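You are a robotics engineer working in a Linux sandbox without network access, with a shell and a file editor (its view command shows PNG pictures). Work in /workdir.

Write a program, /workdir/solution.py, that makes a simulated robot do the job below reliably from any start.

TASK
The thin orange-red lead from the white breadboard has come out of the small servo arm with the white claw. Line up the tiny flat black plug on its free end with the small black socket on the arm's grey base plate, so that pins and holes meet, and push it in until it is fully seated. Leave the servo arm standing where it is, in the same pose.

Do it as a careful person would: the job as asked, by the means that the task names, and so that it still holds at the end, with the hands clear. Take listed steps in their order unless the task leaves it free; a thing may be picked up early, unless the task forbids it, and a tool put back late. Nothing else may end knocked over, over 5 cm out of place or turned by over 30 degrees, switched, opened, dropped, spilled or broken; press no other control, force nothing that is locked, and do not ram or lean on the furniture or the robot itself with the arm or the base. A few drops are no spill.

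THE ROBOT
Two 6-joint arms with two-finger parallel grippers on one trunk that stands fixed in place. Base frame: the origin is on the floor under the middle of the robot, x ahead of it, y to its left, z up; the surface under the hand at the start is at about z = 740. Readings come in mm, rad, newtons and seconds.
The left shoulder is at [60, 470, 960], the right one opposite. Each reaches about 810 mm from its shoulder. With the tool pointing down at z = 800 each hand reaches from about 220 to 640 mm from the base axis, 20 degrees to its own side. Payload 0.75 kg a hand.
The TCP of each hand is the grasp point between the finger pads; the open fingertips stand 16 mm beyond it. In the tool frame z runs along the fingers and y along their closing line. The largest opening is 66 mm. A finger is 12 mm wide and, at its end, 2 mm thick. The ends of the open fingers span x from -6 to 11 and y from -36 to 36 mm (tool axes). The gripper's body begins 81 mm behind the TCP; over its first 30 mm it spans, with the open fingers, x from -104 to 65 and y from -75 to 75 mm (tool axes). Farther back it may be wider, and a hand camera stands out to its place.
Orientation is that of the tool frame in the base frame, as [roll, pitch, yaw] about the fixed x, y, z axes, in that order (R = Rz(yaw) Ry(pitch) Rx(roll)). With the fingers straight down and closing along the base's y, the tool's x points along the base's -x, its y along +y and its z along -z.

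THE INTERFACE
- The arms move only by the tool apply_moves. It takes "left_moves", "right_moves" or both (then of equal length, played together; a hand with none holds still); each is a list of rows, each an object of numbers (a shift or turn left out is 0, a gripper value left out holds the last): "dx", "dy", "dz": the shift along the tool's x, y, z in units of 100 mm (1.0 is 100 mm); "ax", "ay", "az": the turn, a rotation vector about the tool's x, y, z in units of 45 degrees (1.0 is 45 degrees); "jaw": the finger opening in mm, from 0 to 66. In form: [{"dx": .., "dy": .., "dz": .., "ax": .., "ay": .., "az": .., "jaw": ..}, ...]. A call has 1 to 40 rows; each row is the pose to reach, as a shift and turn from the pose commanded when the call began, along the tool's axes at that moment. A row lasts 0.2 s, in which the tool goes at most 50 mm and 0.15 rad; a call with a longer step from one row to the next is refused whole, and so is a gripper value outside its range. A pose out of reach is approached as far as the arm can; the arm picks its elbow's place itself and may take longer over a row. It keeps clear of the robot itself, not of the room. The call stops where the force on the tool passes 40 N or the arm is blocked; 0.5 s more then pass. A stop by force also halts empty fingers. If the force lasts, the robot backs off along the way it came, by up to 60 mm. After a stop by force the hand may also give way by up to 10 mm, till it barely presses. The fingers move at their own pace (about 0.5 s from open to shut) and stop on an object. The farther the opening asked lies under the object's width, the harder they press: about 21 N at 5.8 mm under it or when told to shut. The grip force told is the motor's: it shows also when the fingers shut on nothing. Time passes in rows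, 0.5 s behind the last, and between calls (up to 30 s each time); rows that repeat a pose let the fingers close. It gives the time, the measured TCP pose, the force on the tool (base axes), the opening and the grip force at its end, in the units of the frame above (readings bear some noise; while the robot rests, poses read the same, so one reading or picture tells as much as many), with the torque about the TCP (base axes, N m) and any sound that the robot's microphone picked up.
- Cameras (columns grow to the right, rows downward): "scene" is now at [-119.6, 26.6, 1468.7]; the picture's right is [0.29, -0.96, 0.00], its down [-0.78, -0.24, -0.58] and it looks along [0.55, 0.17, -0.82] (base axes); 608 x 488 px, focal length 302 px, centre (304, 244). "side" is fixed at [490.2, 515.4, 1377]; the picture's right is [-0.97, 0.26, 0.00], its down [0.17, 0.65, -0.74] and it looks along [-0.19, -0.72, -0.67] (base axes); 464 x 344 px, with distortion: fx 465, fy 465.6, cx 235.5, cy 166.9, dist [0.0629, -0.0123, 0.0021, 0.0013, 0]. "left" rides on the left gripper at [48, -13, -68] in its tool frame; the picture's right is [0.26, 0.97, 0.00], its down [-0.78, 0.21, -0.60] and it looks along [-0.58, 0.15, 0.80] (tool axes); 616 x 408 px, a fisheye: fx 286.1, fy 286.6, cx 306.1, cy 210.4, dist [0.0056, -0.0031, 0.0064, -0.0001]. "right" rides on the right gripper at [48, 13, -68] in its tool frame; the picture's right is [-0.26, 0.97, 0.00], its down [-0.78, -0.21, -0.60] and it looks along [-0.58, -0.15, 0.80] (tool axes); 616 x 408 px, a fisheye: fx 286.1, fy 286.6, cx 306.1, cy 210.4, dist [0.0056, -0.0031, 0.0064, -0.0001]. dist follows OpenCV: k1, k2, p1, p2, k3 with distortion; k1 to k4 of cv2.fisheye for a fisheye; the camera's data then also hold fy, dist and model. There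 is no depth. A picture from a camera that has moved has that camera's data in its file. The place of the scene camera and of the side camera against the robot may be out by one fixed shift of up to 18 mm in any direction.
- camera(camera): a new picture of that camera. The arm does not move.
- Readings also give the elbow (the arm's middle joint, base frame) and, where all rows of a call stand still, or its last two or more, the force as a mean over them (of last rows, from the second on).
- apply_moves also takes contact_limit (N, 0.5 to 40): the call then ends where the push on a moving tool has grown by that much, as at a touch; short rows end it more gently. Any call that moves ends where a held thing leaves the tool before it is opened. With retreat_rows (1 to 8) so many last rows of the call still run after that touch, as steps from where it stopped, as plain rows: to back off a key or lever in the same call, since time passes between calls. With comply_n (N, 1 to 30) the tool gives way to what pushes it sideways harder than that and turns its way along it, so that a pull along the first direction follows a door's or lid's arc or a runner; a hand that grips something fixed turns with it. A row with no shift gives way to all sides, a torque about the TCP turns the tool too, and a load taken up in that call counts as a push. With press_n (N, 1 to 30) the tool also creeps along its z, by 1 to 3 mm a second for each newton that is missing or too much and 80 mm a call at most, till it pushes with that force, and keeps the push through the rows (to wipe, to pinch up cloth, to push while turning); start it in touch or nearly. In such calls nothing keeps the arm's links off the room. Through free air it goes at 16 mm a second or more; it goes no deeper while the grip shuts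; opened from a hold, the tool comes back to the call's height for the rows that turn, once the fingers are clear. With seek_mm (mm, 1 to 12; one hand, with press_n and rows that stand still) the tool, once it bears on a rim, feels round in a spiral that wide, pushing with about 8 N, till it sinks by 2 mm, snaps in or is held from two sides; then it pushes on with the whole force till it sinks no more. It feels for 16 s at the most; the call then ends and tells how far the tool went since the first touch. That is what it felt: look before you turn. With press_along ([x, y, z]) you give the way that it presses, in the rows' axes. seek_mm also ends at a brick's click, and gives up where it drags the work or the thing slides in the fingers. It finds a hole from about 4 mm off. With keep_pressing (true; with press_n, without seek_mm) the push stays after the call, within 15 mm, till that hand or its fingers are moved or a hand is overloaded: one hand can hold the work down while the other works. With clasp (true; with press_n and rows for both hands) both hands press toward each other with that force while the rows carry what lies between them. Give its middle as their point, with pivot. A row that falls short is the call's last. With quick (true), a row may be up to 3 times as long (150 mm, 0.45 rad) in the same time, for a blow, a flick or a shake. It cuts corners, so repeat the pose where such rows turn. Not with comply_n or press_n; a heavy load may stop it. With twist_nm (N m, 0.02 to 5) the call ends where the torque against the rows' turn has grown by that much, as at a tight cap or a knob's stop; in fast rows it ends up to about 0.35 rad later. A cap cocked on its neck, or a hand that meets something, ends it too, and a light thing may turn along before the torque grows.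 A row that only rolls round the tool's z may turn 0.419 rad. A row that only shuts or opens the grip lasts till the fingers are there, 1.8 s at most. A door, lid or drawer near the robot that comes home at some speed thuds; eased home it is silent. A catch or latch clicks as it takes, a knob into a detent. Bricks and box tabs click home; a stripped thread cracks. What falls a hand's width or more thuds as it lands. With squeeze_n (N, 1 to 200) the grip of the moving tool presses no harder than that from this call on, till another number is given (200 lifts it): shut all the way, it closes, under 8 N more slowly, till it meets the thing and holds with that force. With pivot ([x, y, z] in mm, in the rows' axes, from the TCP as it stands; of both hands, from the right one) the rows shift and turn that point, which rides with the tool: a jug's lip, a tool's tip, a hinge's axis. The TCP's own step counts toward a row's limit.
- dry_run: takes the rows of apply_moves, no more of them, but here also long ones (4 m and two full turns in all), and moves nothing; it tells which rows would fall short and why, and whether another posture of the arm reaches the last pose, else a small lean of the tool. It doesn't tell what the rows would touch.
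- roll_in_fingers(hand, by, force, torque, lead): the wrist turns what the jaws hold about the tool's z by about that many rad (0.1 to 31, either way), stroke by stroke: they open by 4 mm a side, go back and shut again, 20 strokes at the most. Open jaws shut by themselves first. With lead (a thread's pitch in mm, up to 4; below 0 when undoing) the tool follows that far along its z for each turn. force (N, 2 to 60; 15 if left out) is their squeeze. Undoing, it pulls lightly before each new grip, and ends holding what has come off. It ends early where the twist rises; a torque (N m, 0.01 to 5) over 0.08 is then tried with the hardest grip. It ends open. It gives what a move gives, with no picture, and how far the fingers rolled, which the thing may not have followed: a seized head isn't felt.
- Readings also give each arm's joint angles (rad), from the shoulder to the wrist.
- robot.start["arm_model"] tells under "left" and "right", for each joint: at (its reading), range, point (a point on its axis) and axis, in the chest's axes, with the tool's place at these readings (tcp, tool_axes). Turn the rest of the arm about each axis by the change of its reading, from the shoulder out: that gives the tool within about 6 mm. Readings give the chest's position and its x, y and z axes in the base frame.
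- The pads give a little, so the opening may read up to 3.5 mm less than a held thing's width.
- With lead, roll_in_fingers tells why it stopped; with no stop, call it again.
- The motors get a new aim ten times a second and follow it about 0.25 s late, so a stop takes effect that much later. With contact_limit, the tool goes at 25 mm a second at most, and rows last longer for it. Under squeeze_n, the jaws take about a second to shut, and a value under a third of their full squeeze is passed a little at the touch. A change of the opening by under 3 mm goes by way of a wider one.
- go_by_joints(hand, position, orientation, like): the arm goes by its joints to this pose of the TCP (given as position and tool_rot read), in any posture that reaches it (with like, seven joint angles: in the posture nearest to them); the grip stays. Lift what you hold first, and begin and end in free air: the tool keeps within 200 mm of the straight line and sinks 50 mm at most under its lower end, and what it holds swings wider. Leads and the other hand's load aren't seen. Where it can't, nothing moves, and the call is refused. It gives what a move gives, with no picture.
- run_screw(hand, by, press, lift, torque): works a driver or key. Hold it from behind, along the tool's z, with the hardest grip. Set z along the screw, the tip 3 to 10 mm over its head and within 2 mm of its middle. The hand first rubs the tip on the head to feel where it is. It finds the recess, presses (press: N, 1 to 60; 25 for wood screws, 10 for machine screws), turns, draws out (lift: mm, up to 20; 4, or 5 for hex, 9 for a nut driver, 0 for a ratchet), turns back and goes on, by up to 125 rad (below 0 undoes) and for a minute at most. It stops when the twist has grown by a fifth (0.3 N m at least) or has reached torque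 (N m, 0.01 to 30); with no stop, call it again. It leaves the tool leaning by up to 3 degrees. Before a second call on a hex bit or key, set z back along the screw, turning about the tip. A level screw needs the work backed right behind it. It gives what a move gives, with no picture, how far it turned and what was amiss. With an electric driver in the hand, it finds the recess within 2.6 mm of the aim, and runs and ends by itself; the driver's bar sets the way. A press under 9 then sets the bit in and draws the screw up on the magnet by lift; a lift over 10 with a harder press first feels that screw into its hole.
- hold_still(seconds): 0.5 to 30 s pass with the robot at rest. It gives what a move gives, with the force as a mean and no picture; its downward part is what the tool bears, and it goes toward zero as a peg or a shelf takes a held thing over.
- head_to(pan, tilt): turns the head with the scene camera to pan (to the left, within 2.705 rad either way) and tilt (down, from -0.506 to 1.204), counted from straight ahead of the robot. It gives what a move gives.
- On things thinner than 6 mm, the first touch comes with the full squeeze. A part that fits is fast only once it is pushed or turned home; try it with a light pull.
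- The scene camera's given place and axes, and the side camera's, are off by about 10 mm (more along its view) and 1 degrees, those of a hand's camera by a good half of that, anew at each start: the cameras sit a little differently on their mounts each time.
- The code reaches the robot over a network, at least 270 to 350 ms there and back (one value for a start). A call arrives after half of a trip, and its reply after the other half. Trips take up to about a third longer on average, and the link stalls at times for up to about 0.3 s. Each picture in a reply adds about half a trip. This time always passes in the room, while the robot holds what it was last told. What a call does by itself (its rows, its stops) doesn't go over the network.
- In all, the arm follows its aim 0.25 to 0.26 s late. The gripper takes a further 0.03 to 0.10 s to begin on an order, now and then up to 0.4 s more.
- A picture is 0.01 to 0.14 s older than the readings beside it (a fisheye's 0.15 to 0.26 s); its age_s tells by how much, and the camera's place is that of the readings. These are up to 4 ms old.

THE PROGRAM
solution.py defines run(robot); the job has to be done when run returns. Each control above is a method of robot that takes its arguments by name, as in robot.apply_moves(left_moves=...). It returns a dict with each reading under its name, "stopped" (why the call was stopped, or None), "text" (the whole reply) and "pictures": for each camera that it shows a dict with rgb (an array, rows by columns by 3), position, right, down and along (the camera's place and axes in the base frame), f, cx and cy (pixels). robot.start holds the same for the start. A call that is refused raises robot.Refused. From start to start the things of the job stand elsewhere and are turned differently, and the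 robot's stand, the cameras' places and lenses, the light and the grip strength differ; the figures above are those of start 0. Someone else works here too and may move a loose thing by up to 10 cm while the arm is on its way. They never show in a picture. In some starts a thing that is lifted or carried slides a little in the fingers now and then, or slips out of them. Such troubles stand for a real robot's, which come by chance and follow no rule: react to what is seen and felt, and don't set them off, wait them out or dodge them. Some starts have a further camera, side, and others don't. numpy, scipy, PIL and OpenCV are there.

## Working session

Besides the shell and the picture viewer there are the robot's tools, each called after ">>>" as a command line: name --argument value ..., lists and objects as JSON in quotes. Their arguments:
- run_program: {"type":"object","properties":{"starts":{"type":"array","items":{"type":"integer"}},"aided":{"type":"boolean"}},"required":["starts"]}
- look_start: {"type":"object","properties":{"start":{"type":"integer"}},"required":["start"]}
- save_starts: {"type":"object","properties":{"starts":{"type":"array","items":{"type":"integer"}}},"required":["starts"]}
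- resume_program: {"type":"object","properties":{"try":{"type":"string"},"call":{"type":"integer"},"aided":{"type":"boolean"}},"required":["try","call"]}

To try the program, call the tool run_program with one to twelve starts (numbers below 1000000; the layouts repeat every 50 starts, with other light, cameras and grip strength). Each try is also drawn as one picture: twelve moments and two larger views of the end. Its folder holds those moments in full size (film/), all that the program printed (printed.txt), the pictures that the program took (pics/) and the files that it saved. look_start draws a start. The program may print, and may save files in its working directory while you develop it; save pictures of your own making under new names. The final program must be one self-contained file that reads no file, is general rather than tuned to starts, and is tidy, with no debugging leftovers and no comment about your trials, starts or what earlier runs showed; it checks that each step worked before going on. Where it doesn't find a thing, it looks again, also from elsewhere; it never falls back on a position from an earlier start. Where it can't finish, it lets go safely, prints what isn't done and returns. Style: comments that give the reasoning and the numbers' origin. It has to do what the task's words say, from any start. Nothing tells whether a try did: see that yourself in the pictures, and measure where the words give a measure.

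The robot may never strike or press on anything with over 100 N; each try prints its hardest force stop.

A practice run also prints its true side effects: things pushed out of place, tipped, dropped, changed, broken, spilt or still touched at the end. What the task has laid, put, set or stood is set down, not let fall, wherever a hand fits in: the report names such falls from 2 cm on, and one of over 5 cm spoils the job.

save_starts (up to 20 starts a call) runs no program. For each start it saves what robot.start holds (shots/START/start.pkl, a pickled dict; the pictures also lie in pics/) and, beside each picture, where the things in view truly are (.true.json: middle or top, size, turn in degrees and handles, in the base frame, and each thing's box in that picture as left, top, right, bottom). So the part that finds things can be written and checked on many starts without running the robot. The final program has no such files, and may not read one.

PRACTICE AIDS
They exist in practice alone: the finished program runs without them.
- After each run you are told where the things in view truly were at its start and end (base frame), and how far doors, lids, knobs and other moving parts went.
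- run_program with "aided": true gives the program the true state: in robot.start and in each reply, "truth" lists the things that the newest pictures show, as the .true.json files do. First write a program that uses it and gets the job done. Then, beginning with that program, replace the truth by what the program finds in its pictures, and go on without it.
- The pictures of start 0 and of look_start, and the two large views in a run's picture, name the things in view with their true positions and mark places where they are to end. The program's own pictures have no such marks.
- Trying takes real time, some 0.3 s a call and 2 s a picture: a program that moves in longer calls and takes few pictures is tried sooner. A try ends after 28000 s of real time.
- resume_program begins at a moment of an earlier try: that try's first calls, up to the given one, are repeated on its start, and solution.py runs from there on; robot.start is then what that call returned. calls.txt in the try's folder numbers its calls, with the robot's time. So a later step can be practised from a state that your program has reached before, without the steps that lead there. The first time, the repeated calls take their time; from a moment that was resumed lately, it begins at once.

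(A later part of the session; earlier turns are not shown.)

```bash
cd /workdir/dev; cat src/40_plug.py src/50_arm.py; cat dbg.py
```

```text
# ---------------------------------------------------------------- the plug and its lead
# A block of 3 x 12 x 12 mm. Its axes: z toward the lead, x out of the flat face that
# bears a band of gold contacts near the foot.

PLUG = np.array([[-1.5, -6.0, -6.0], [1.5, 6.0, 6.0]])
PLUG_SKIN = box_skin(PLUG, 2.0)
LEAD_HEIGHT = 45.0  # the lead arches about 30 mm high from a standing plug
LEAD_STEP = 4.0


def sphere(count):
    """Evenly spread unit vectors."""
    z, round_ = np.linspace(-1, 1, count), 2.39996 * np.arange(count)
    return np.c_[np.sqrt(1 - z * z) * np.cos(round_), np.sqrt(1 - z * z) * np.sin(round_), z]


def plug_outline(view):
    covered = grown(view.orange > 0.5, 2)

    def outline(in_camera):
        points, tangents = box_outline(PLUG, inv(in_camera)[:3, 3], 0.8)
        pixels, normals = outline_pixels(view, in_camera, points, tangents)
        keep = view.sees(pixels) & view.sees(pixels + 2.5 * normals) & ~sample(covered, pixels, order=0)
        return points[keep], tangents[keep]
    return outline


def plug_spots(view):
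    """Middles of lone black spots of the plug's size, and how surely a lead runs up to each."""
    black = (view.black > 0.5).astype(np.uint8)
    joined = cv2.morphologyEx(black, cv2.MORPH_OPEN, np.ones((2, 2)))
    joined = cv2.morphologyEx(joined, cv2.MORPH_CLOSE, np.ones((7, 7)))  # the lead may cross it
    _, labels, stats, middles = cv2.connectedComponentsWithStats(joined * view.free)
    scale = length(view.on_level(middles, TABLE) - view.frame[:3, 3]) / view.focal[0]
    area, span = stats[:, 4] * scale ** 2, stats[:, 2:4].max(axis=1) * scale
    spots = np.flatnonzero((area > 20) & (area < 500) & (span > 7) & (span < 36) & (scale < 4))
    wire, weights = view.orange * ~grown(black, 1), []
    for k in spots:
        (x, y), r = middles[k].astype(int), int(25 / scale[k])
        patch = np.s_[max(y - r, 0):y + r + 1, max(x - r, 0):x + r + 1]
        lead = wire[patch].sum() * scale[k] ** 2
        clutter = black[patch][~grown(labels[patch] == k, 2)].sum() * scale[k] ** 2
        weights.append((0.3 + 0.7 * min(lead / 20, 1)) / (1 + clutter / 100))
    return middles[spots], np.array(weights)


def plug_places(views):
    """Points that look like the plug in two views or more, the likeliest first."""
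    spots = [(k, view.frame[:3, 3], view.frame[:3, :3] @ ray)
             for k, view in enumerate(views) for ray in view.rays(plug_spots(view)[0])]
    found = []
    for (i, a, u), (j, b, v) in itertools.combinations(spots, 2):
        if i == j or u @ v > 0.985:
            continue
        s, t = np.linalg.lstsq(np.c_[u, -v], b - a, rcond=None)[0]
        point = (a + s * u + b + t * v) / 2
        if min(s, t) > 60 and length(a + s * u - point) < 3 and point[2] > TABLE - 8:
            votes = np.zeros(len(views))
            for k, eye, ray in spots:
                votes[k] = max(votes[k], 1 - length(np.cross(point - eye, ray)) / 10)
            found.append((votes.sum(), point))
    places = []
    for _, point in sorted(found, key=lambda entry: -entry[0]):
        if all(length(point - place) > 15 for place in places):
            places.append(point)
    return places


def fit_plug(views, near):
    """The plug's pose from close views, and the share of its outline that fits.

    The last view counts as exact; the others' frames are shifted to agree with it.
    """
    ups = sphere(300)
    ups = pointing_down(np.arctan2(ups[:, 1], ups[:, 0]), np.arccos(-ups[:, 2]))
    guesses = pose(near, (ups[:, None] @ about(Z, np.radians(np.arange(0, 180, 12)))).reshape(-1, 3, 3))
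    body = apply(guesses, np.stack(combinations([0], [-5.3, 0, 5.3], [-5.3, 0, 5.3]), axis=1))
    stub = apply(guesses, [[0, 0, 8], [0, 0, 10], [0, 0, 12]])
    score = 0
    for view in views:
        # A hard shadow passes for black too, but the plug is darker still.
        solid = np.maximum(view.black, 0.6 * view.orange) * np.clip(1.3 - 1.5 * view.grey / view.bench.mean(), 0.5, 1.1)
        solid, wire = (cv2.GaussianBlur(part, (0, 0), 1.5) for part in (solid, view.orange))
        on_body, on_stub = view.project(body), view.project(stub)
        score = score + np.max([sample(solid, on_body + slide).mean(axis=1) + 0.3 * sample(wire, on_stub + slide).mean(axis=1)
                                for slide in itertools.product(range(-8, 9, 2), repeat=2)], axis=0)
    outlines = [plug_outline(view) for view in views]
    spread = [3, 3, 3, 0.3, 0.3, 0.3] + [0.8] * 3 * (len(views) - 1) + [0.05] * 3

    def placed(guess, k):
        return lambda x: inv(shifted(views[k].frame, x[6 + 3 * k:9 + 3 * k])) @ guess @ from_twist(x)

    fits = []
    for _ in range(8):
        guess = guesses[np.argmax(score)]
        sights = [(view, placed(guess, k), outlines[k]) for k, view in enumerate(views)]
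        x = np.zeros(len(spread))
        for reaches in ((5, 4, 3, 2), (3, 2, 2)):
            x[6:] -= np.concatenate([view.frame[:3, :3] @ best_slide(view, place(x), outline) for view, place, outline in sights])
            x, _, share = fit_outlines(sights, spread, reaches, x)
        fits.append((share + score.max() / len(views), share, guess @ from_twist(x), x[6:].reshape(-1, 3)))
        score[(guesses[:, :3, 2] @ guess[:3, 2] > 0.93) & (np.abs(guesses[:, :3, 0] @ guess[:3, 0]) > 0.93)] = 0
    _, share, plug, shifts = max(fits, key=lambda fit: fit[0])
    rise = [0, 0, max(TABLE - 1 - apply(plug, PLUG_SKIN)[:, 2].min(), 0)]  # it cannot be sunk in the bench
    plug = shifted(plug, rise)
    for view, shift in zip(views, shifts + rise):
        view.frame = shifted(view.frame, shift)
    # The outline is the same in eight ways; the gold and the lead tell them apart.
    sides = plug @ pose(axes=about(Z, np.arange(8) // 4 * np.pi) @ about(X, np.arange(8) * np.pi / 2))
    return max(sides, key=lambda side: sum(gold_shown(view, side) for view in views) + trace_lead(views, side, 6)[1] / 4), share


def facing(view, plug):
    """The cosine of the angle at which the view meets the plug's gold side."""
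    return unit(apply(inv(plug), view.frame[:3, 3]))[0]


def gold_shown(view, plug):
    """About 1 where the view shows the contacts in their place, below 0 where it should and does not."""
    pixels = view.project(apply(plug, np.stack(combinations([1.5], np.arange(-4, 5), [-3, -2, -1, 2, 3, 4]), axis=1)))
    red, green, blue = (sample(view.rgb[..., k], pixels) / view.bench[k] for k in range(3))
    # This is about 0.1 for the contacts, and nothing for the orange lead that may cross them.
    band, rest = np.clip((2 * green - red - blue) / (green + 0.1), 0, 0.2).reshape(-1, 2, 3).mean(axis=(0, 2))
    return np.clip(4 * facing(view, plug) - 1, 0, 1) * (band - rest - 0.025) / 0.07


def trace_lead(views, plug, steps=45):
    """Points along the lead from the plug on, as far as all views agree on it, and their score."""
    wires = [np.minimum(1.3 * cv2.GaussianBlur(np.minimum(2 * view.orange, 1), (0, 0), 1.5), 1) for view in views]
    fan = sphere(600)
    paths, scores = apply(plug, [[[0, 0, 6 - LEAD_STEP], [0, 0, 6]]]), np.zeros(1)
    for _ in range(steps):
        straight = unit(paths[:, -1] - paths[:, -2]) @ fan.T
        old, way = np.nonzero(straight > 0.75)
        points = paths[old, -1] + LEAD_STEP * fan[way]
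        pixels = [view.project(points) for view in views]
        seen = np.sum([view.sees(at) for view, at in zip(views, pixels)], axis=0)
        support = np.sum([sample(wire, at, mode="constant") for wire, at in zip(wires, pixels)], axis=0) / np.maximum(seen, 2)
        total = scores[old] + support - 2 * (1 - straight[old, way])
        best = np.argsort(-total)
        best = best[(support[best] > 0.73) & (points[best, 2] > TABLE - 3) & (points[best, 2] < TABLE + LEAD_HEIGHT + 10)]
        # The best path into each cubic millimetre goes on, unless it has doubled back on itself.
        best = best[np.sort(np.unique(np.round(points[best]), axis=0, return_index=True)[1])[:80]]
        best = best[length(paths[old[best], :-1] - points[best, None]).min(axis=1) > 6]
        if not len(best):
            break
        paths, scores = np.concatenate([paths[old[best]], points[best, None]], axis=1), total[best]
    return paths[0, 1:], scores[0]


def lead_through(views, point, reach=45):
    """The lead that passes through a point, from one end of what the views show to the other."""
    def onward(start, way, steps):
        axes = pointing_down(bearing(way), np.arccos(-unit(way)[2]))
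        return trace_lead(views, pose(start, axes) @ pose([0, 0, -6]), steps)

    half, _ = max((onward(point, way, 6) for way in sphere(14)), key=lambda trace: trace[1])
    if len(half) < 3:
        return half
    return np.vstack([onward(point, point - half[2], reach)[0][:0:-1], onward(point, half[2] - point, reach)[0]])


def is_lead_end(views, plug, lead):
    """Whether the lead ends at this plug; a dark wire that crosses under it looks like one seen edge on."""
    if len(lead) < 9 or max(abs(facing(view, plug)) for view in views) < 0.38:
        return False
    return length(lead_through(views, lead[5], 15)[:, None] - lead).min(axis=1).max() < 32


# ---------------------------------------------------------------- the robot's arms

# The hand behind the fingers, as the other hand's camera shows it: the block on its back,
# the rail, the camera and the wrist.
HAND = boxes([-104, -27, -135, -20, 27, -85], [-20, -75, -111, 20, 75, -73],
             [20, -24, -90, 62, 24, -59], [-35, -38, -230, 45, 38, -111])
WHOLE_HAND = np.vstack([HAND, boxes([-32, -38, -81, 32, 38, -30], [-18, -22, -30, 18, 22, 16])])
HAND_SKIN = np.vstack([box_skin(box, spacing) for box, spacing in zip(HAND, (18, (4, 13, 13), 15, 20))])
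FINGER_SKIN = np.vstack([np.linspace(a, b, 10) for a in FINGER_BLADE[:4] for b in FINGER_BLADE[4:]] + [FINGER_ROOT])
SKIN = np.vstack([FINGER_SKIN, FINGER_SKIN * [1, -1, 1], HAND_SKIN])
SKIN_PER_OPENING = np.outer(np.repeat([0.5, -0.5, 0], [len(FINGER_SKIN)] * 2 + [len(HAND_SKIN)]), [0, 1, 0])

STIFFNESS = np.array([135.0, 135, 135, 25, 55, 10])  # N m / rad


def apart(a, b):
    """How far the hand's extremities move, on average, from one tool pose to the other."""
    marks = [FINGERTIP, [-80, 0, -100], [0, 75, -100], [0, -75, -100]]
    return length(apply(a, marks) - apply(b, marks)).mean(axis=-1)


class Link:
    """The robot, with its newest readings and whether the plug was last heard to go in."""

    def __init__(self, robot):
        self.robot, self.state, self.snapped = robot, robot.start, False

    def call(self, name, **arguments):
        try:
            self.state = getattr(self.robot, name)(**arguments)
        except self.robot.Refused as reason:
            raise Failed(f"{name} was refused: {reason}") from reason
        for sound in re.findall(r"\b(snap|pop)\b", self.state["text"]):
            self.snapped = sound == "snap"
        return self.state

    def picture(self, camera):
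        return View(self.robot.camera(camera=camera)["pictures"][camera])


class Arm:
    """One arm. Joint vectors are the motors' readings; tool poses are where the hand truly is.

    The two differ by error: an offset for each joint and a small shift of the tool.
    """

    def __init__(self, link, hand):
        self.link, self.hand = link, hand
        self.side = 1 if hand == "right" else -1
        model = link.robot.start["arm_model"][hand]
        points = np.array(model["point"])
        self.shoulder = points[1] + link.robot.start["chest position"]
        self.lengths = length(np.diff([points[1], points[3], points[5], model["tcp"]], axis=0))
        self.crank = np.arccos((points[3, 2] - points[1, 2]) / self.lengths[0]) - model["at"][1]
        self.limits = np.delete(model["range"], 2, axis=0)  # the third joint listed is fixed
        self.rest = pose([380, self.shoulder[1], TABLE + 260], pointing_down(0))
        self.mount = nominal_mount(hand)
        self.error = np.zeros(9)
        self.bias = np.zeros(6)
        self.command = self.command_for(self.joints)

    def forward(self, q):
        q = np.moveaxis(q, -1, 0)
        yawed = about(Z, self.side * q[0])
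        upper, fore = yawed @ about(Y, q[1] + self.crank), yawed @ about(Y, q[1] + q[2])
        tool = fore @ about(Z, self.side * q[3]) @ about(Y, q[4]) @ about(Z, self.side * q[5])
        return pose(self.shoulder + sum(a * link[..., 2] for a, link in zip(self.lengths, (upper, fore, tool))), tool)

    def inverse(self, tool):
        upper, fore, hand = self.lengths
        x, y, z = np.moveaxis(apply(tool, [0, 0, -hand]) - self.shoulder, -1, 0)
        bend = np.arccos(np.clip((x * x + y * y + z * z - upper ** 2 - fore ** 2) / (2 * upper * fore), -1, 1))
        yaw = np.arctan2(y, x)
        pitch = np.arctan2(np.hypot(x, y), z) - np.arctan2(fore * np.sin(bend), upper + fore * np.cos(bend))
        rest = about(Y, -pitch - bend) @ about(Z, -yaw) @ tool[..., :3, :3]
        return np.stack([self.side * yaw, pitch - self.crank, bend + self.crank,
                         self.side * np.arctan2(rest[..., 1, 2], rest[..., 0, 2]),
                         np.arccos(np.clip(rest[..., 2, 2], -1, 1)),
                         self.side * np.arctan2(rest[..., 2, 1], -rest[..., 2, 0])], axis=-1)

    def true_pose(self, q, error=None):
        error = self.error if error is None else error
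        return self.forward(q + error[:6]) @ pose(error[6:])

    def joints_for(self, tool):
        return self.inverse(tool @ pose(-self.error[6:])) - self.error[:6]

    def strain(self, q):
        """0 for an easy posture, more toward a straight elbow or wrist, inf if out of reach."""
        bend, pitch = q[..., 2] - self.crank, q[..., 4]
        within = ((q > self.limits[:, 0] + 0.06) & (q < self.limits[:, 1] - 0.06)).all(axis=-1)
        cost = (np.maximum(0.95 - bend, 0) / 0.3) ** 2 + (np.maximum(0.6 - pitch, 0) / 0.3) ** 2
        return np.where(within & (bend > 0.5) & (pitch > 0.3) & (np.abs(q[..., 3]) < 2.0), cost, np.inf)

    def wrist_stop(self, a, b):
        """0, or inf where the wrist's stop sends the hand the long way round from a to b."""
        return np.where(np.abs(self.joints_for(a) - self.joints_for(b))[..., 5] > np.pi, np.inf, 0)

    def sweep(self, a, b):
        """Tool poses from a to b: the fingertips go straight while each joint turns about evenly."""
        start, end = self.joints_for(np.array([a, b]))
        count = int(max(apart(a, b) / 10, np.abs(end - start).max() / 0.1)) + 2
        tools = self.true_pose(np.linspace(start, end, count))
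        return shifted(tools, np.linspace(apply(a, FINGERTIP), apply(b, FINGERTIP), count) - apply(tools, FINGERTIP))

    def can_follow(self, tools):
        """Whether the joints turn smoothly, with elbow and wrist hardly straighter than at the ends."""
        q = self.joints_for(tools)
        bends = q[:, [2, 4]] - [self.crank, 0]
        return (np.abs(np.diff(q, axis=0)).max() < 0.25 and ((q[1:] > self.limits[:, 0]) & (q[1:] < self.limits[:, 1])).all()
                and (bends > np.min([[0.6, 0.3], bends[0], bends[-1]], axis=0) - 0.04).all())

    def command_for(self, q, way=0.0):
        """The command that brings the joints to q when they move by way.

        Readings against commands show a sag and, round it, a band in which a joint sticks
        (rad). At the shoulder both grow with the reach.
        """
        reach = length(apply(self.forward(q), [0, 0, -self.lengths[2]])[:2] - self.shoulder[:2]) / 550
        sag = np.array([0, 0.029 * reach, 0.006, 0, 0, 0])
        band = np.array([0.002, 0.003 + 0.019 * reach, 0.006, 0.003, 0.004, 0.003])
        return np.clip(q - sag + self.bias + band * np.clip(way / 0.002, -1, 1), *self.limits.T)

    def reading(self, name):
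        return self.link.state[f"{self.hand}_{name}"]

    @property
    def joints(self):
        axes = Rotation.from_euler("xyz", self.reading("tool_rot")).as_matrix()
        return self.inverse(pose(self.reading("position"), axes))

    @property
    def tool(self):
        return self.true_pose(self.joints)

    @property
    def opening(self):
        return self.reading("gripper_width")

    @property
    def holding(self):
        """Whether shut fingers have something between them; the squeezed lead may not show."""
        return self.opening > 0.4

    def jump(self, q):
        """An absolute move through free air; it also makes sure what the robot was last told."""
        target = self.forward(self.command_for(q))
        self.link.call("go_by_joints", hand=self.hand, position=target[:3, 3].tolist(),
                       orientation=Rotation.from_matrix(target[:3, :3]).as_euler("xyz").tolist(),
                       like=np.insert(q, 2, 0).tolist())
        self.command = self.command_for(q)

    def play(self, commands, jaw=None, haste=1.0):
        """Runs straight in the joints from command to command, in rows well within the limits."""
        fine = [self.command]
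        for q in commands:
            way = self.forward(np.linspace(fine[-1], q, 11))
            steps = 10 * to_twist(inv(way[:-1]) @ way[1:])
            pace = haste * np.clip(min(q[2], fine[-1][2]) - self.crank, 0.5, 1) ** 2
            count = int(max(length(steps[:, :3]).max() / 35, length(steps[:, 3:]).max() / 0.11) / pace) + 1
            fine += list(np.linspace(fine[-1], q, count + 1)[1:])
        for first in range(1, len(fine), 40):
            part = np.array(fine[first:first + 40])
            steps = to_twist(inv(self.forward(self.command)) @ self.forward(part)) / np.repeat([100, np.pi / 4], 3)
            grip = {} if jaw is None else {"jaw": float(jaw)}
            rows = [dict(zip(("dx", "dy", "dz", "ax", "ay", "az"), step), **grip) for step in steps.tolist()]
            reply = self.link.call("apply_moves", **{f"{self.hand}_moves": rows})
            if reply["stopped"] or "short by" in reply["text"]:
                # Rows count from the commanded pose, and the robot has just changed that.
                self.command = self.joints
                self.jump(self.joints)
                # Near a straight elbow or wrist friction alone reads as 35 N, so there a force
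                # stop gets one slower try. Anywhere else something is in the way.
                if haste == 1 and "force" in (reply["stopped"] or "") and self.strain(self.joints) > 0.3:
                    return self.play(fine[np.argmin(length(fine[:first + 40] - self.command)):], jaw, 0.4)
                raise Failed(f"the {self.hand} hand did not get there: {reply['stopped'] or 'out of reach'}")
            self.command = part[-1]

    def follow(self, tools, jaw=None):
        """Moves through tool poses, aiming past each by the sag and the friction."""
        path = self.joints_for(tools)
        commands = [self.command_for(q, q - before) for before, q in zip([self.joints, *path], path)]
        self.play([*commands, commands[-1]], jaw)

    def pushing(self, q, push):
        """Where the joints have to aim for the fingertips to press down with push (N) at q."""
        heights = apply(self.forward(q + 1e-5 * np.eye(7, 6)), FINGERTIP)[:, 2] / 1000
        return q - push * (heights[:6] - heights[6]) / 1e-5 / STIFFNESS

    def creep(self, tool, jaw=None, push=0.0):
        """One short, exact step. What a free step misses by is learnt as bias for the next ones."""
        goal = self.joints_for(tool)
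        aim = self.pushing(goal, push)
        self.play([self.command_for(aim, aim - self.joints)], jaw)
        if not push and not self.link.snapped:
            self.bias = np.clip(self.bias + 0.3 * (goal - self.joints), -0.015, 0.015)

    def ease_off(self):
        """Leaves a push that friction alone holds, so the hand neither lifts now nor jumps as it opens."""
        self.play([self.command_for(self.pushing(self.joints, 3.0))] * 3)

    def grip(self, jaw, rows=3):
        self.play([self.command] * rows, jaw)

    def look(self):
        view = self.link.picture(self.hand)
        view.joints = self.joints
        view.frame = self.tool @ self.mount
        view.free[grown(finger_mask(view, self.mount, self.opening), 1)] = 0
        return view


# ---- development only
import pickle, time, sys, traceback
np.set_printoptions(precision=2,suppress=True,linewidth=200)
def tw(T):
    t=to_twist(T); return np.r_[t[:3],np.degrees(t[3:])]
_Link=Link
class Link(_Link):
    def __init__(self,robot):
        _Link.__init__(self,robot); self.log=[]; self.moves=[]; self.truth={}; self.n=0; self.note(robot.start); globals()['LINK']=self
    def note(self,o):
        for t in o.get('truth',[]): self.truth[t['name']]=t
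    def call(self,name,**k):
        o=_Link.call(self,name,**k); self.note(o); self.n+=1
        extra=[l for l in o['text'].split('\n') if not l.startswith(('left_','right_','chest','head','t:','stops so far','left joints allow','right joints allow'))]
        if extra: print('  [%d]'%self.n,extra)
        return o
    def picture(self,camera):
        o=self.robot.camera(camera=camera); self.note(o); self.n+=1
        f=sys._getframe(1); tag=f.f_code.co_name if f.f_code.co_name!='look' else f.f_back.f_code.co_name
        self.log.append(dict(cam=camera,tag=tag,n=self.n,pic=o['pictures'][camera],state={k:v for k,v in self.state.items() if k not in('pictures','arm_model','truth')},truth=dict(self.truth)))
        a=f.f_locals.get('self')
        if isinstance(a,Arm): self.log[-1].update(mount=a.mount.copy(),error=a.error.copy())
        return View(o["pictures"][camera])
_play=Arm.play
def _logged(self,commands,*a,**k):
    c0,q0=self.command,self.joints
    _play(self,commands,*a,**k); self.link.moves.append(dict(hand=self.hand,n=self.link.n,t=self.link.state['t'],c0=c0,q0=q0,c=np.array(commands),q=self.joints,F=self.reading('ft_force'),w=self.opening,truth=dict(self.link.truth),tag=sys._getframe(1).f_code.co_name))
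Arm.play=_logged
def dump():
    pickle.dump(LINK.log,open('log.pkl','wb')); pickle.dump(LINK.moves,open('moves.pkl','wb'))
def rigtruth():
    r=LINK.truth['servo claw rig']; return pose(r['centre'][:2]+[740],about(Z,np.radians(r['yaw'])))
def pt():
    if 'servo lead rig plug' not in LINK.truth: return ''
    p=LINK.truth['servo lead rig plug']; return f"TRUE {p['centre']} inrig {apply(inv(rigtruth()),p['centre']).round(1)} yaw {p['yaw']} tilt {p['tilt']}"
def store(B,name,**k):
    L=B.link; L.call('hold_still',seconds=0.5)
    d={a:b for a,b in B.__dict__.items() if a not in('link','arms','recent','sightings','tried','gazes')}
    pickle.dump(dict(bench=d,arms=[{a:b for a,b in A.__dict__.items() if a!='link'} for A in B.arms],sight=[[B.arms.index(s[0])]+s[1:] for s in B.sightings],truth=L.truth,k=k,start={a:L.robot.start[a] for a in('arm_model','chest position')}),open(name,'wb')); print('stored',name,L.n)
def restore(robot,path,cls):
    st=pickle.load(open('/workdir/runs/'+path,'rb')); robot.start.update(st['start']); L=Link(robot); L.truth={**st['truth'],**L.truth}; B=cls(L); B.__dict__.update(st['bench'])
    for A,d in zip(B.arms,st['arms']): A.__dict__.update(d)
    B.sightings=[[B.arms[s[0]]]+s[1:] for s in st['sight']]
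    return B,st['k']
def pp(T): return f"{T[:3,3].round(1)} yaw {np.degrees(np.arctan2(-T[0,1],T[1,1])):.0f} tilt {np.degrees(np.arccos(np.clip(abs(T[2,2]),0,1))):.0f}"
def DBG(*a):
    DBG2(*a)
    if a[0] not in('approach','held','socket','cyan') or a[0]!='cyan' and a[-1]<0.55: print(*[np.round(x,2) if isinstance(x,float) else np.round(x,1) if isinstance(x,np.ndarray) else x for x in a])
def DBG2(*a): print(LINK.n,*a,file=open('detail.txt','a'))
def wrap(cls,name,f):
    old=getattr(cls,name)
    def new(self,*a,**k):
        r=old(self,*a,**k); f(self,r,*a); return r
    setattr(cls,name,new)
def desc(g): return 'none' if g.arm is None else f"{g.cost:.1f} {g.arm.hand} w{g.width:.0f} lean {np.degrees(np.arcsin(-g.tool[2,0])):.0f} open {g.opening:.0f}"
wrap(Job,'plan_grip',lambda s,r,plug,lead,*a:print('[%d]'%LINK.n,pp(plug),len(lead),'grip',desc(r)))
wrap(Job,'drag',lambda s,r,d,l:DBG('dragged',float(d.cost),d.arm.hand,(apply(d.end,FINGERTIP)-apply(d.start,FINGERTIP))[:2],tw(d.end@inv(d.start))[5].round()))
wrap(Job,'sight_held',lambda s,r,g,*h:DBG2('held',pp(g.arm.tool@r),pt()))
wrap(Job,'sight_socket',lambda s,r,a,h:DBG2('hover',pp(inv(r)@a.tool@h),pt()))
_survey=Job.survey
def _s(self):
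    _survey(self); globals()['JOB']=self; store(self,'s.pkl')
Job.survey=_s
_F=Failed.__init__
def _f(self,*a): _F(self,'[%d] '%LINK.n+a[0]+' @'+'<'.join(x.name for x in traceback.extract_stack()[-2:-6:-1]))
Failed.__init__=_f
wrap(Job,'inspect',lambda s,r,*a:DBG2('arch',apply(inv(r[0]),r[1][2:7])[:,0].mean(),pp(r[0]),pt()))
_run=run
def run(robot):
    globals()['PATIENCE']+=robot.start['t']
    try: _run(robot)
    finally: dump()
    print('END',LINK.n,LINK.state['t'],pt())
def resume(robot,name,call):
    B,_=restore(robot,name+'/s.pkl',Job); B.link.call('hold_still',seconds=0.5); B.link.n=call
    for m in pickle.load(open(f'/workdir/runs/{name}/moves.pkl','rb')):
        if m['n']<=call: B.arms[HANDS.index(m['hand'])].command=m['c'][-1]
    return B
PATIENCE=600
def _wound(s,g,plug,lead):
    if g.arm is not None: print(f'   wound {s.winding(g.arm,plug,lead,g.tool[None],g.held[None])[1][0]:.2f} est {s.overstretch+TAUT:.0f}')
wrap(Job,'plan_grip',_wound)
```

```bash
cd /workdir/dev; cat src/60_bench.py src/70_survey.py; cat t_hs3.py
```

```text
# ---------------------------------------------------------------- the bench

# The breadboard lies on a black disc, and its knob board reaches 170 mm from the disc's
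# middle; the hands keep out of that circle on every side.
DISC = boxes([-64, -25, 4, 64, 25, 50], [-25, -64, 4, 25, 64, 50], [-49, -49, 4, 49, 49, 50])
CONTROLLER = boxes([-80, -80, 0, 80, 80, 95], [-170, -75, 0, 170, 75, 45],
                   [-75, -170, 0, 75, 170, 45], [-130, -130, 0, 130, 130, 45])
DECK = boxes([-300, -700, 0, 190, 700, 840])
MARGIN = 15.0  # a moving hand trails its path by up to a centimetre


class Bench:
    """Where things stand, and how the hands get about between them."""

    def __init__(self, link):
        self.link = link
        self.arms = [Arm(link, hand) for hand in HANDS]
        self.rig = self.controller = None
        self.front = None  # the x of the bench's near edge
        self.random = np.random.default_rng(0)

    def other(self, arm):
        return self.arms[arm is self.arms[0]]

    def off_plate(self, points):
        """How far points lie from the servo arm's base plate, up to 60 mm."""
        return box_distance(apply(inv(self.rig), points), FOOT)

    def clearance(self, tools, opening, beside=None):
        """The least gap between a hand and everything else, the other hand at beside included.

        Fingertips may come down to the bench and the socket, so those count 20 mm farther.
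        """
        skin = SKIN + np.multiply.outer(opening, SKIN_PER_OPENING)
        spare = 20.0 * (SKIN[:, 2] > -20)
        in_rig = apply(inv(self.rig) @ tools, skin)
        gaps = [box_distance(in_rig, TOWER), in_rig[..., 2] + spare, box_distance(in_rig, FOOT) + spare,
                box_distance(apply(inv(self.controller) @ tools, skin), CONTROLLER),
                box_distance(apply(tools, skin), DECK)]
        if beside is not None:
            gaps.append(box_distance(apply(inv(beside) @ tools, skin), WHOLE_HAND, 75.0) - 15)
        return np.min(gaps, axis=(0, -1))

    def route(self, arm, goal, allowed):
        """Tool poses, 10 mm apart, that lead the hand to goal clear of everything.

        allowed tells for places of the fingertips whether the way may pass there. Where the
        straight way is barred, a tree of detours grows from each end till the two meet.
        """
        start, opening, beside = arm.tool, arm.opening, self.other(arm).tool
        ends = np.array([start, goal])
        gaps = self.clearance(ends, opening, beside)

        def clear(tools):
            # Close to either end the hand needs no more room than it has there.
            needed = np.minimum(MARGIN, (gaps - 2 + 0.2 * apart(tools[:, None], ends)).min(axis=1))
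            return self.clearance(tools, opening, beside) >= needed

        def linked(a, b):
            tools = arm.sweep(a, b)
            return (arm.can_follow(tools) and allowed(apply(tools[1:-1], FINGERTIP)).all()
                    and clear(tools[::5]).all() and clear(tools).all())

        def straightened(way):
            last = next(k for k in range(len(way) - 1, 0, -1) if k == 1 or linked(way[0], way[k]))
            return [*arm.sweep(way[0], way[last])[1:], *(straightened(way[last:]) if way[last + 1:] else [])]

        def reach_out(tree, via):
            nodes = np.array([way[-1] for way in tree])
            nearest = np.argsort(apart(nodes, via) + 60 * length(arm.joints_for(nodes) - arm.joints_for(via)))
            way = next((tree[k] + [via] for k in dict.fromkeys([0, *nearest[:2]]) if linked(nodes[k], via)), None)
            tree += [way] if way else []
            return way

        if linked(start, goal):
            return arm.sweep(start, goal)[1:]
        trees = [[start]], [[goal]]
        for turn in range(8):
            seeds = [way[-1] for way in min(trees, key=len)] if turn % 2 else arm.sweep(start, goal)
            scatter = self.random.normal(size=(3000, 6)) * self.random.uniform(0.1, 1, (3000, 1))
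            vias = self.random.choice(seeds, 3000) @ pose(FINGERTIP) @ from_twist(scatter * [0, 0, 0, 0.4, 0.5, 0.7])
            vias = shifted(vias @ pose(-FINGERTIP), scatter[:, :3] * [110, 110, 60])
            vias = vias[np.isfinite(arm.strain(arm.joints_for(vias))) & allowed(apply(vias, FINGERTIP))][:600]
            vias = vias[clear(vias)][:250]
            for via in vias[np.argsort(apart(vias[:, None], ends).sum(axis=1))]:
                out, back = (reach_out(tree, via) for tree in trees)
                if out and back:
                    return np.array(straightened(out + back[-2::-1]))
        raise Failed(f"the {arm.hand} hand has no clear way")

    def travel(self, arm, goal, jaw=66.0):
        """Takes the empty hand to goal, above the lead; the fingers open only once it is there."""
        lowest = min(TABLE + LEAD_HEIGHT, apply(arm.tool, FINGERTIP)[2], apply(goal, FINGERTIP)[2]) - 3
        path = self.route(arm, goal, lambda tips: tips[:, 2] > lowest)
        wider = jaw > arm.opening + 1
        arm.follow(path[::-3][::-1], None if wider else jaw)
        if wider:
            arm.grip(jaw)

    def park(self, arm):
        if self.rig is not None and length((arm.tool - arm.rest)[:3, 3]) > 50:
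            self.travel(arm, arm.rest)

    def view_of(self, arm, target, distances, earlier=(), margin=25.0, small=False):
        """Goes to look at the target, from a direction unlike those of the earlier views."""
        heading, lean, distance = combinations(np.radians(np.arange(0, 360, 15)), (0, 0.2, 0.4, 0.6, 0.75), distances)
        axes = pointing_down(heading, lean)
        gaze = axes @ unit(np.array([-0.25, -0.1 * arm.side, 1.0]))  # free of the fingers
        tools = pose(target - distance[:, None] * gaze, axes) @ pose(-arm.mount[:3, 3])
        joints, beside = arm.joints_for(tools), self.other(arm).tool
        cost = 0.25 * arm.strain(joints) + (distance - distances[0]) / 200 + 0.08 * length(joints - arm.joints) - 0.1 * lean
        unlike = [length(gaze - unit(target - view.frame[:3, 3])) for view in earlier]
        cost -= np.min([np.full(len(gaze), 0.8), *unlike], axis=0) + 2 * np.min([np.full(len(gaze), 0.35), *unlike[-2:]], axis=0)
        cost[apply(tools, FINGERTIP)[:, 2] < TABLE + LEAD_HEIGHT + 5] = np.inf
        for frame, solids in [(beside, WHOLE_HAND)] + [(self.rig, TOWER)] * small:
            # A dark thing is lost both behind another one and in front of it.
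            origin, rays = apply(inv(frame), target), gaze @ frame[:3, :3]
            cost[np.isfinite(hits(origin, -rays, solids, 6.0))] = np.inf
            cost[np.isfinite(hits(origin, rays, solids, 10.0))] += 1.0
        if small:
            cost += np.isfinite(hits(origin, rays, RIG[:2], 10.0)) - 0.5 * np.minimum(lean, 0.6)
        for best in np.argsort(cost)[:np.isfinite(cost).sum()]:
            if self.clearance(tools[best], 66, beside) > margin:
                self.travel(arm, tools[best])
                return arm.look()
        raise Failed(f"the {arm.hand} hand cannot get a view of {np.round(target)}")


# ---------------------------------------------------------------- finding things

# How far an arm may be off: the described 2 to 6 degrees lie mostly in the wrist.
ERROR_SPREAD = np.array([0.015, 0.015, 0.015, 0.04, 0.04, 0.04, 0.5, 0.5, 1.5])
RIG_MIDDLE = np.array([15.0, 0.0, 45.0])


def on_bench(place):
    return pose([place[0], place[1], TABLE], about(Z, place[2]))


def beyond_reach(points):
    """How far points lie outside the part of the bench that the hands can work on."""
    return length(np.maximum(np.abs(points[..., :2] - [500, 0]) - [260, 450], 0))


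def front_edge(scene, rig):
    """The pixel at which the bright bench ends, on the way from the servo arm to the robot."""
    pixels = scene.project(rig[:3, 3] - np.outer(np.arange(0, rig[0, 3], 2), [1, 0, 0]))
    bare = cv2.morphologyEx(cv2.blur(scene.grey, (3, 3)), cv2.MORPH_CLOSE, np.ones((1, 101)))
    return pixels[np.argmax(np.r_[sample(bare, pixels[:-1]) < 0.65 * scene.bench.mean(), True])]


class Survey(Bench):
    """The bench together with the means to find what is on it.

    The servo arm doubles as a calibration target: each view of it gives the hand's true
    pose against it, and all such sightings together give its place and the arms' errors.
    """

    def __init__(self, link):
        super().__init__(link)
        self.sightings, self.places, self.misfit = [], np.zeros((0, 3)), 0.0
        self.recent = []
        self.gazes = itertools.cycle([(0.0, 0.9), (-0.25, 1.05), (0.2, 1.0)])  # of the head
        self.enough = 0.82      # the share of an outline that has to fit
        self.rig_pixels = None  # where the scene camera shows the servo arm's dark parts

    def survey(self):
        self.rig_pixels = None
        for arm in self.arms:
            # What stands on the bench is not known yet, so a low hand first rises above it all.
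            if (low := TABLE + 170 - arm.tool[2, 3]) > 0 and self.rig is not None:
                arm.follow(arm.sweep(arm.tool, shifted(arm.tool, [0, 0, low])))
            arm.jump(arm.inverse(arm.rest))
        pan, tilt = next(self.gazes)
        self.link.call("head_to", pan=pan, tilt=tilt)
        scene = self.link.picture("scene")
        # Poor light, or a joint of the servo arm that is a degree off, makes outlines fit less
        # well, so each further survey asks for a little less.
        self.enough = max(self.enough - 0.07, 0.55)
        self.rig = rig = self.rig_in(scene)
        self.controller = self.controller_in(scene, rig)
        for arm in self.by_distance(rig[:3, 3]):
            self.calibrate(arm)
        # The scene camera misplaces other things by as many pixels as the servo arm.
        off = np.clip(scene.project(apply(self.rig, RIG_MIDDLE)) - scene.project(apply(rig, RIG_MIDDLE)), -15, 15)
        self.controller = pose(scene.on_level(scene.project(self.controller[:3, 3]) + off, TABLE))
        self.front = scene.on_level(front_edge(scene, rig) + off, TABLE)[0]
        self.rig_pixels = scene.silhouette(rig, RIG) & (scene.grey < 0.4 * scene.bench.mean())

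    def rig_has_moved(self):
        """The robot's arms are dark too, so only a move can turn the servo arm's pixels bright."""
        if self.rig_pixels is None:
            return True
        scene = self.link.picture("scene")
        DBG2('moved', np.mean(scene.grey[self.rig_pixels] > 0.6 * scene.bench.mean()), self.rig_pixels.sum())
        return np.mean(scene.grey[self.rig_pixels] > 0.6 * scene.bench.mean()) > 0.15

    def by_distance(self, point):
        return sorted(self.arms, key=lambda arm: length(arm.shoulder - point))

    def rig_in(self, scene):
        turns, found = np.radians(np.arange(0, 360, 8)), []
        for seed in itertools.product((350, 550), (-300, -100, 100, 300), [0]):
            _, rig = match_shape(scene, RIG, on_bench(seed), 110, turns)
            score, rig = match_shape(scene, RIG, rig, 20, turns)
            in_camera = inv(scene.frame) @ rig
            sight = (scene, lambda x: in_camera @ pose([*x[:2], 0], about(Z, x[2])), rig_outline(scene))
            share = fit_outlines([sight], [10, 10, 0.1], (3, 2, 2))[2]
            found.append((score + share - beyond_reach(rig[:3, 3]) / 200, rig))
        # Another dark thing may match the silhouette, but not the outline as well.
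        score, rig = max(found, key=lambda entry: entry[0])
        if score < self.enough + 0.3:
            raise Failed("the scene camera does not show the servo arm")
        return rig

    def controller_in(self, scene, rig):
        scene = copy.copy(scene)
        taken = scene.silhouette(rig, RIG)
        for arm in self.arms:
            taken |= scene.silhouette(arm.tool, WHOLE_HAND)
        scene.grey = np.where(grown(taken, 8), scene.bench.mean(), scene.grey)
        found = [match_shape(scene, DISC, on_bench(seed), 110, [0.0])
                 for seed in itertools.product((450, 650), range(-300, 301, 200), [0])]
        return max(found, key=lambda entry: entry[0] - beyond_reach(entry[1][:3, 3]) / 400)[1]

    def calibrate(self, arm):
        """Finds where the arm's camera sits on the hand, and where the hand truly is."""
        views, fitted, mounted = [], 0, False
        while fitted < 4:
            if len(views) == fitted + 3:
                raise Failed(f"the {arm.hand} hand's pictures do not match the servo arm")
            view = self.view_of(arm, apply(self.rig, RIG_MIDDLE), (250, 280, 310), views, margin=45.0)
            views.append(view)
            if not mounted:
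                # Two openings tell the camera's distance from the fingers.
                shots = [(view, arm.opening)]
                arm.grip(30)
                mount, share = fit_mount(arm.hand, shots + [(arm.look(), arm.opening)])
                if share < self.enough:
                    continue
                arm.mount, mounted = mount, True
            fitted += self.sight_rig(arm, view)
        self.recent += [(arm, view) for view in views]
        self.park(arm)

    def sight_rig(self, arm, view):
        """Takes in a view of the whole servo arm; tells whether the model fitted it."""
        view.frame = arm.true_pose(view.joints) @ arm.mount
        for reach, turns in ((60, range(-10, 11, 5)), (130, range(0, 360, 8))):
            _, guess = match_shape(view, RIG, self.rig, reach, np.radians(turns))
            _, guess = match_shape(view, RIG, guess, 25, np.radians(range(-12, 13, 4)))
            in_camera = inv(view.frame) @ guess @ pose(RIG_MIDDLE)
            sight = (view, lambda x: in_camera @ from_twist(x) @ pose(-RIG_MIDDLE), rig_outline(view))
            fits = [fit_outlines([sight], np.repeat([10, 0.06], 3), (12, 10, 7, 5, 3, 2, 2), np.r_[offset, 0, 0, 0])
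                    for offset in np.vstack([np.zeros(3), 8 * sphere(6)])]
            x, covariance, share = max(fits, key=lambda fit: fit[2])
            if share > self.enough:
                # Beyond the fit's own doubt, the arm's model is good to 0.5 mm and 0.2 degrees.
                weight = np.linalg.cholesky(inv(4 * covariance + np.diag(np.repeat([0.5, 0.0035], 3) ** 2))).T
                self.add_sighting(arm, view.joints, arm.mount @ in_camera @ from_twist(x), weight)
                return True
        return False

    def add_sighting(self, arm, joints, in_tool, weight):
        def residuals(x):
            errors, places = x[:18].reshape(2, 9), x[18:].reshape(-1, 3)
            misses = [w @ to_twist(inv(on_bench(places[k]) @ pose(RIG_MIDDLE)) @ a.true_pose(q, errors[self.arms.index(a)]) @ seen)
                      for a, q, seen, w, k in self.sightings]
            return np.concatenate([*misses, *(errors / ERROR_SPREAD)])

        def solve(places):
            self.sightings[-1][-1] = len(places) - 1
            start = np.concatenate([*(a.error for a in self.arms), *places])
            return least_squares(residuals, start, x_scale="jac")

        self.sightings.append([arm, joints, in_tool, weight, 0])
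        fit = solve(self.places) if len(self.places) else None
        if fit is None or fit.cost > self.misfit + 40:
            # No error of the arms explains this sighting: the servo arm stands somewhere new.
            rig = arm.true_pose(joints) @ in_tool @ pose(-RIG_MIDDLE)
            fit = solve([*self.places, [*rig[:2, 3], np.arctan2(rig[1, 0], rig[0, 0])]])
        self.arms[0].error, self.arms[1].error = fit.x[:18].reshape(2, 9)
        self.places, self.misfit = fit.x[18:].reshape(-1, 3), fit.cost
        self.rig = on_bench(self.places[-1])

    def could_be_plug(self, points):
        return ((beyond_reach(points) < 40) & (box_distance(apply(inv(self.rig), points), np.vstack([RIG, TOWER])) > 3)
                & (length(apply(inv(self.controller), points)[..., :2]) > 140))

    def likely_places(self):
        """Where on the bench the recent views suggest the plug, the likeliest first."""
        points, weights = np.zeros((0, 3)), np.zeros(0)
        for arm, view in self.recent:
            view.frame = arm.true_pose(view.joints) @ arm.mount
            pixels, sure = plug_spots(view)
            found = view.on_level(pixels, TABLE + 6)
            keep = self.could_be_plug(found) & ~sample(grown(view.silhouette(self.rig, np.vstack([RIG, TOWER])), 3), pixels, order=0)
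            points, weights = np.vstack([points, found[keep]]), np.r_[weights, sure[keep]]
        places = []
        while len(points):
            close = length(points[:, None] - points) < 20
            best = np.argmax(close @ weights + 0.1 * weights)
            if close[best] @ weights > 0.5:
                places.append(points[best])
            points, weights = points[~close[best]], weights[~close[best]]
        return places

    def find_plug(self, expected):
        """The plug's pose and its lead; the lead alone where it runs into hiding at the servo arm."""
        ruled_out = []
        for place in itertools.chain([] if expected is None else [expected], self.search(), [self.rig[:3, 3]]):
            if (tries := sum(length(place - old) < 25 for old in ruled_out)) < 3:
                with reported():
                    return self.inspect(self.take_turn(place, farther=tries == 1), place)
                if self.off_plate(place) < 40:
                    with reported():
                        return None, self.find_lead(place)
                ruled_out.append(place)
        raise Failed("the plug is nowhere to be seen")

    def find_lead(self, end):
        """The lead, from where it is lost to sight near end."""
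        target = self.rig[:3, 3] + 110 * unit((self.controller - self.rig)[:3, 3])
        arm, views = self.take_turn(target), []
        for _ in range(3):
            views.append(self.view_of(arm, (target + end) / 2, (230, 270, 310), views))
        for view in views:
            view.free[grown(view.silhouette(self.rig, TOWER), 3)] = 0
            view.orange = cv2.dilate(view.orange, np.ones((3, 3)))  # from so far the lead is 2 px wide
        points = np.vstack([view.on_level(np.argwhere(view.orange.T > 0.6), TABLE + z) for view in views for z in range(0, 30, 2)])
        points = points[(length(points - end) < 180) & (self.off_plate(points) > 15)]
        support = sum(sample(cv2.GaussianBlur(view.orange, (0, 0), 1.5), view.project(points)) for view in views)
        leads = [lead_through(views, point) for point in points[np.argsort(-support)[:300:30]]]
        leads = [lead[::way] for lead in leads for way in (1, -1) if len(lead) > 16]
        lead = min(leads, key=lambda lead: length(lead[0] - end) - 0.5 * len(lead), default=None)
        if lead is None or self.off_plate(lead[0]) > 50:
            raise Failed(f"no lead runs toward {np.round(end)}")
        return lead

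    def search(self):
        """Looks over the bench, part by part, and yields the places that may hold the plug."""
        here, there = self.rig[:3, 3], self.controller[:3, 3]
        across = np.cross(unit(there - here), [0, 0, 100])
        for share, side in ((0.35, -0.7), (0.3, 0.5), (0, -1), (0, 1), (0.6, -1.5), (-0.3, 0), (0.6, 1.2)):
            target = here + share * (there - here) + side * across
            target[0] = np.clip(target[0], 320, 600)
            arm, views = self.take_turn(target), []
            for _ in range(2):
                views.append(self.view_of(arm, target, (280, 320, 360), views))
            self.recent += [(arm, view) for view in views]
            places, self.recent = self.likely_places(), []
            yield from places[:2]

    def take_turn(self, point, farther=False):
        arm = self.by_distance(point)[int(farther)]
        self.park(self.other(arm))
        return arm

    def inspect(self, arm, near):
        """The plug's pose and its lead, from three close views that agree."""
        views = []
        for _ in range(6):
            views.append(self.view_of(arm, near + [0, 0, 8], (150, 180, 215), views[-3:], small=True))
            self.recent.append((arm, views[-1]))
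            places = [p for p in plug_places(views[-3:]) if self.could_be_plug(p) and length(p - near) < 130]
            places.sort(key=lambda place: length(place - near) > 25)
            if len(views) < 3:
                continue
            if not places and len(views) > 3:
                break
            for place in places[:2]:
                trial = [copy.copy(view) for view in views[-3:]]
                plug, share = fit_plug(trial, place)
                lead, _ = trace_lead(trial, plug)
                if share > 0.6 and is_lead_end(trial, plug, lead):
                    aimed, near = length(place - near) < 40, place
                    if aimed and share > 1.0 - 0.04 * len(views):
                        return plug, lead
                    break
        raise Failed(f"close views show no plug near {np.round(near)}")
from lib import *
np.set_printoptions(precision=2,suppress=True,linewidth=200)
O=pickle.load(open('hs.pkl','rb'))
A=np.radians([-60,-45,-30,-20,-10,0,10,20,30,45,60])
for o in O:
    if o['w']<5: continue
    e=o['pics'][-2]; view=getview(e); mount=e['mount']; held=o['held']
    sightline=about(Y, np.arctan2(*(held - mount)[[0, 2], 3])); row=[]
    for a in A:
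        h0=pose(FINGERTIP,about(Y,a))@pose(-FINGERTIP)@held
        moved=lambda x: nudged(h0, np.r_[sightline @ x[:3], x[3:]])
        sight=(view, lambda x: inv(mount) @ moved(x), plug_outline(view)); spread=np.array([1.5, 0.3, 0.15, 0.04, 0.025, 0.04])
        fits=[fit_outlines([sight], spread, (6, 4, 3, 2, 2), [ac,0,0,0,0,0]) for ac in (0,-3,3)]
        row.append(max(f[2]-0.02*length(f[0]/spread) for f in fits))
    print(o['name'][-6:],o['n'],'t%2d'%o['tilt'],np.array(row),'cam',unit(apply(inv(held),mount[:3,3])).round(1),'err',o['err'].round(1))
```

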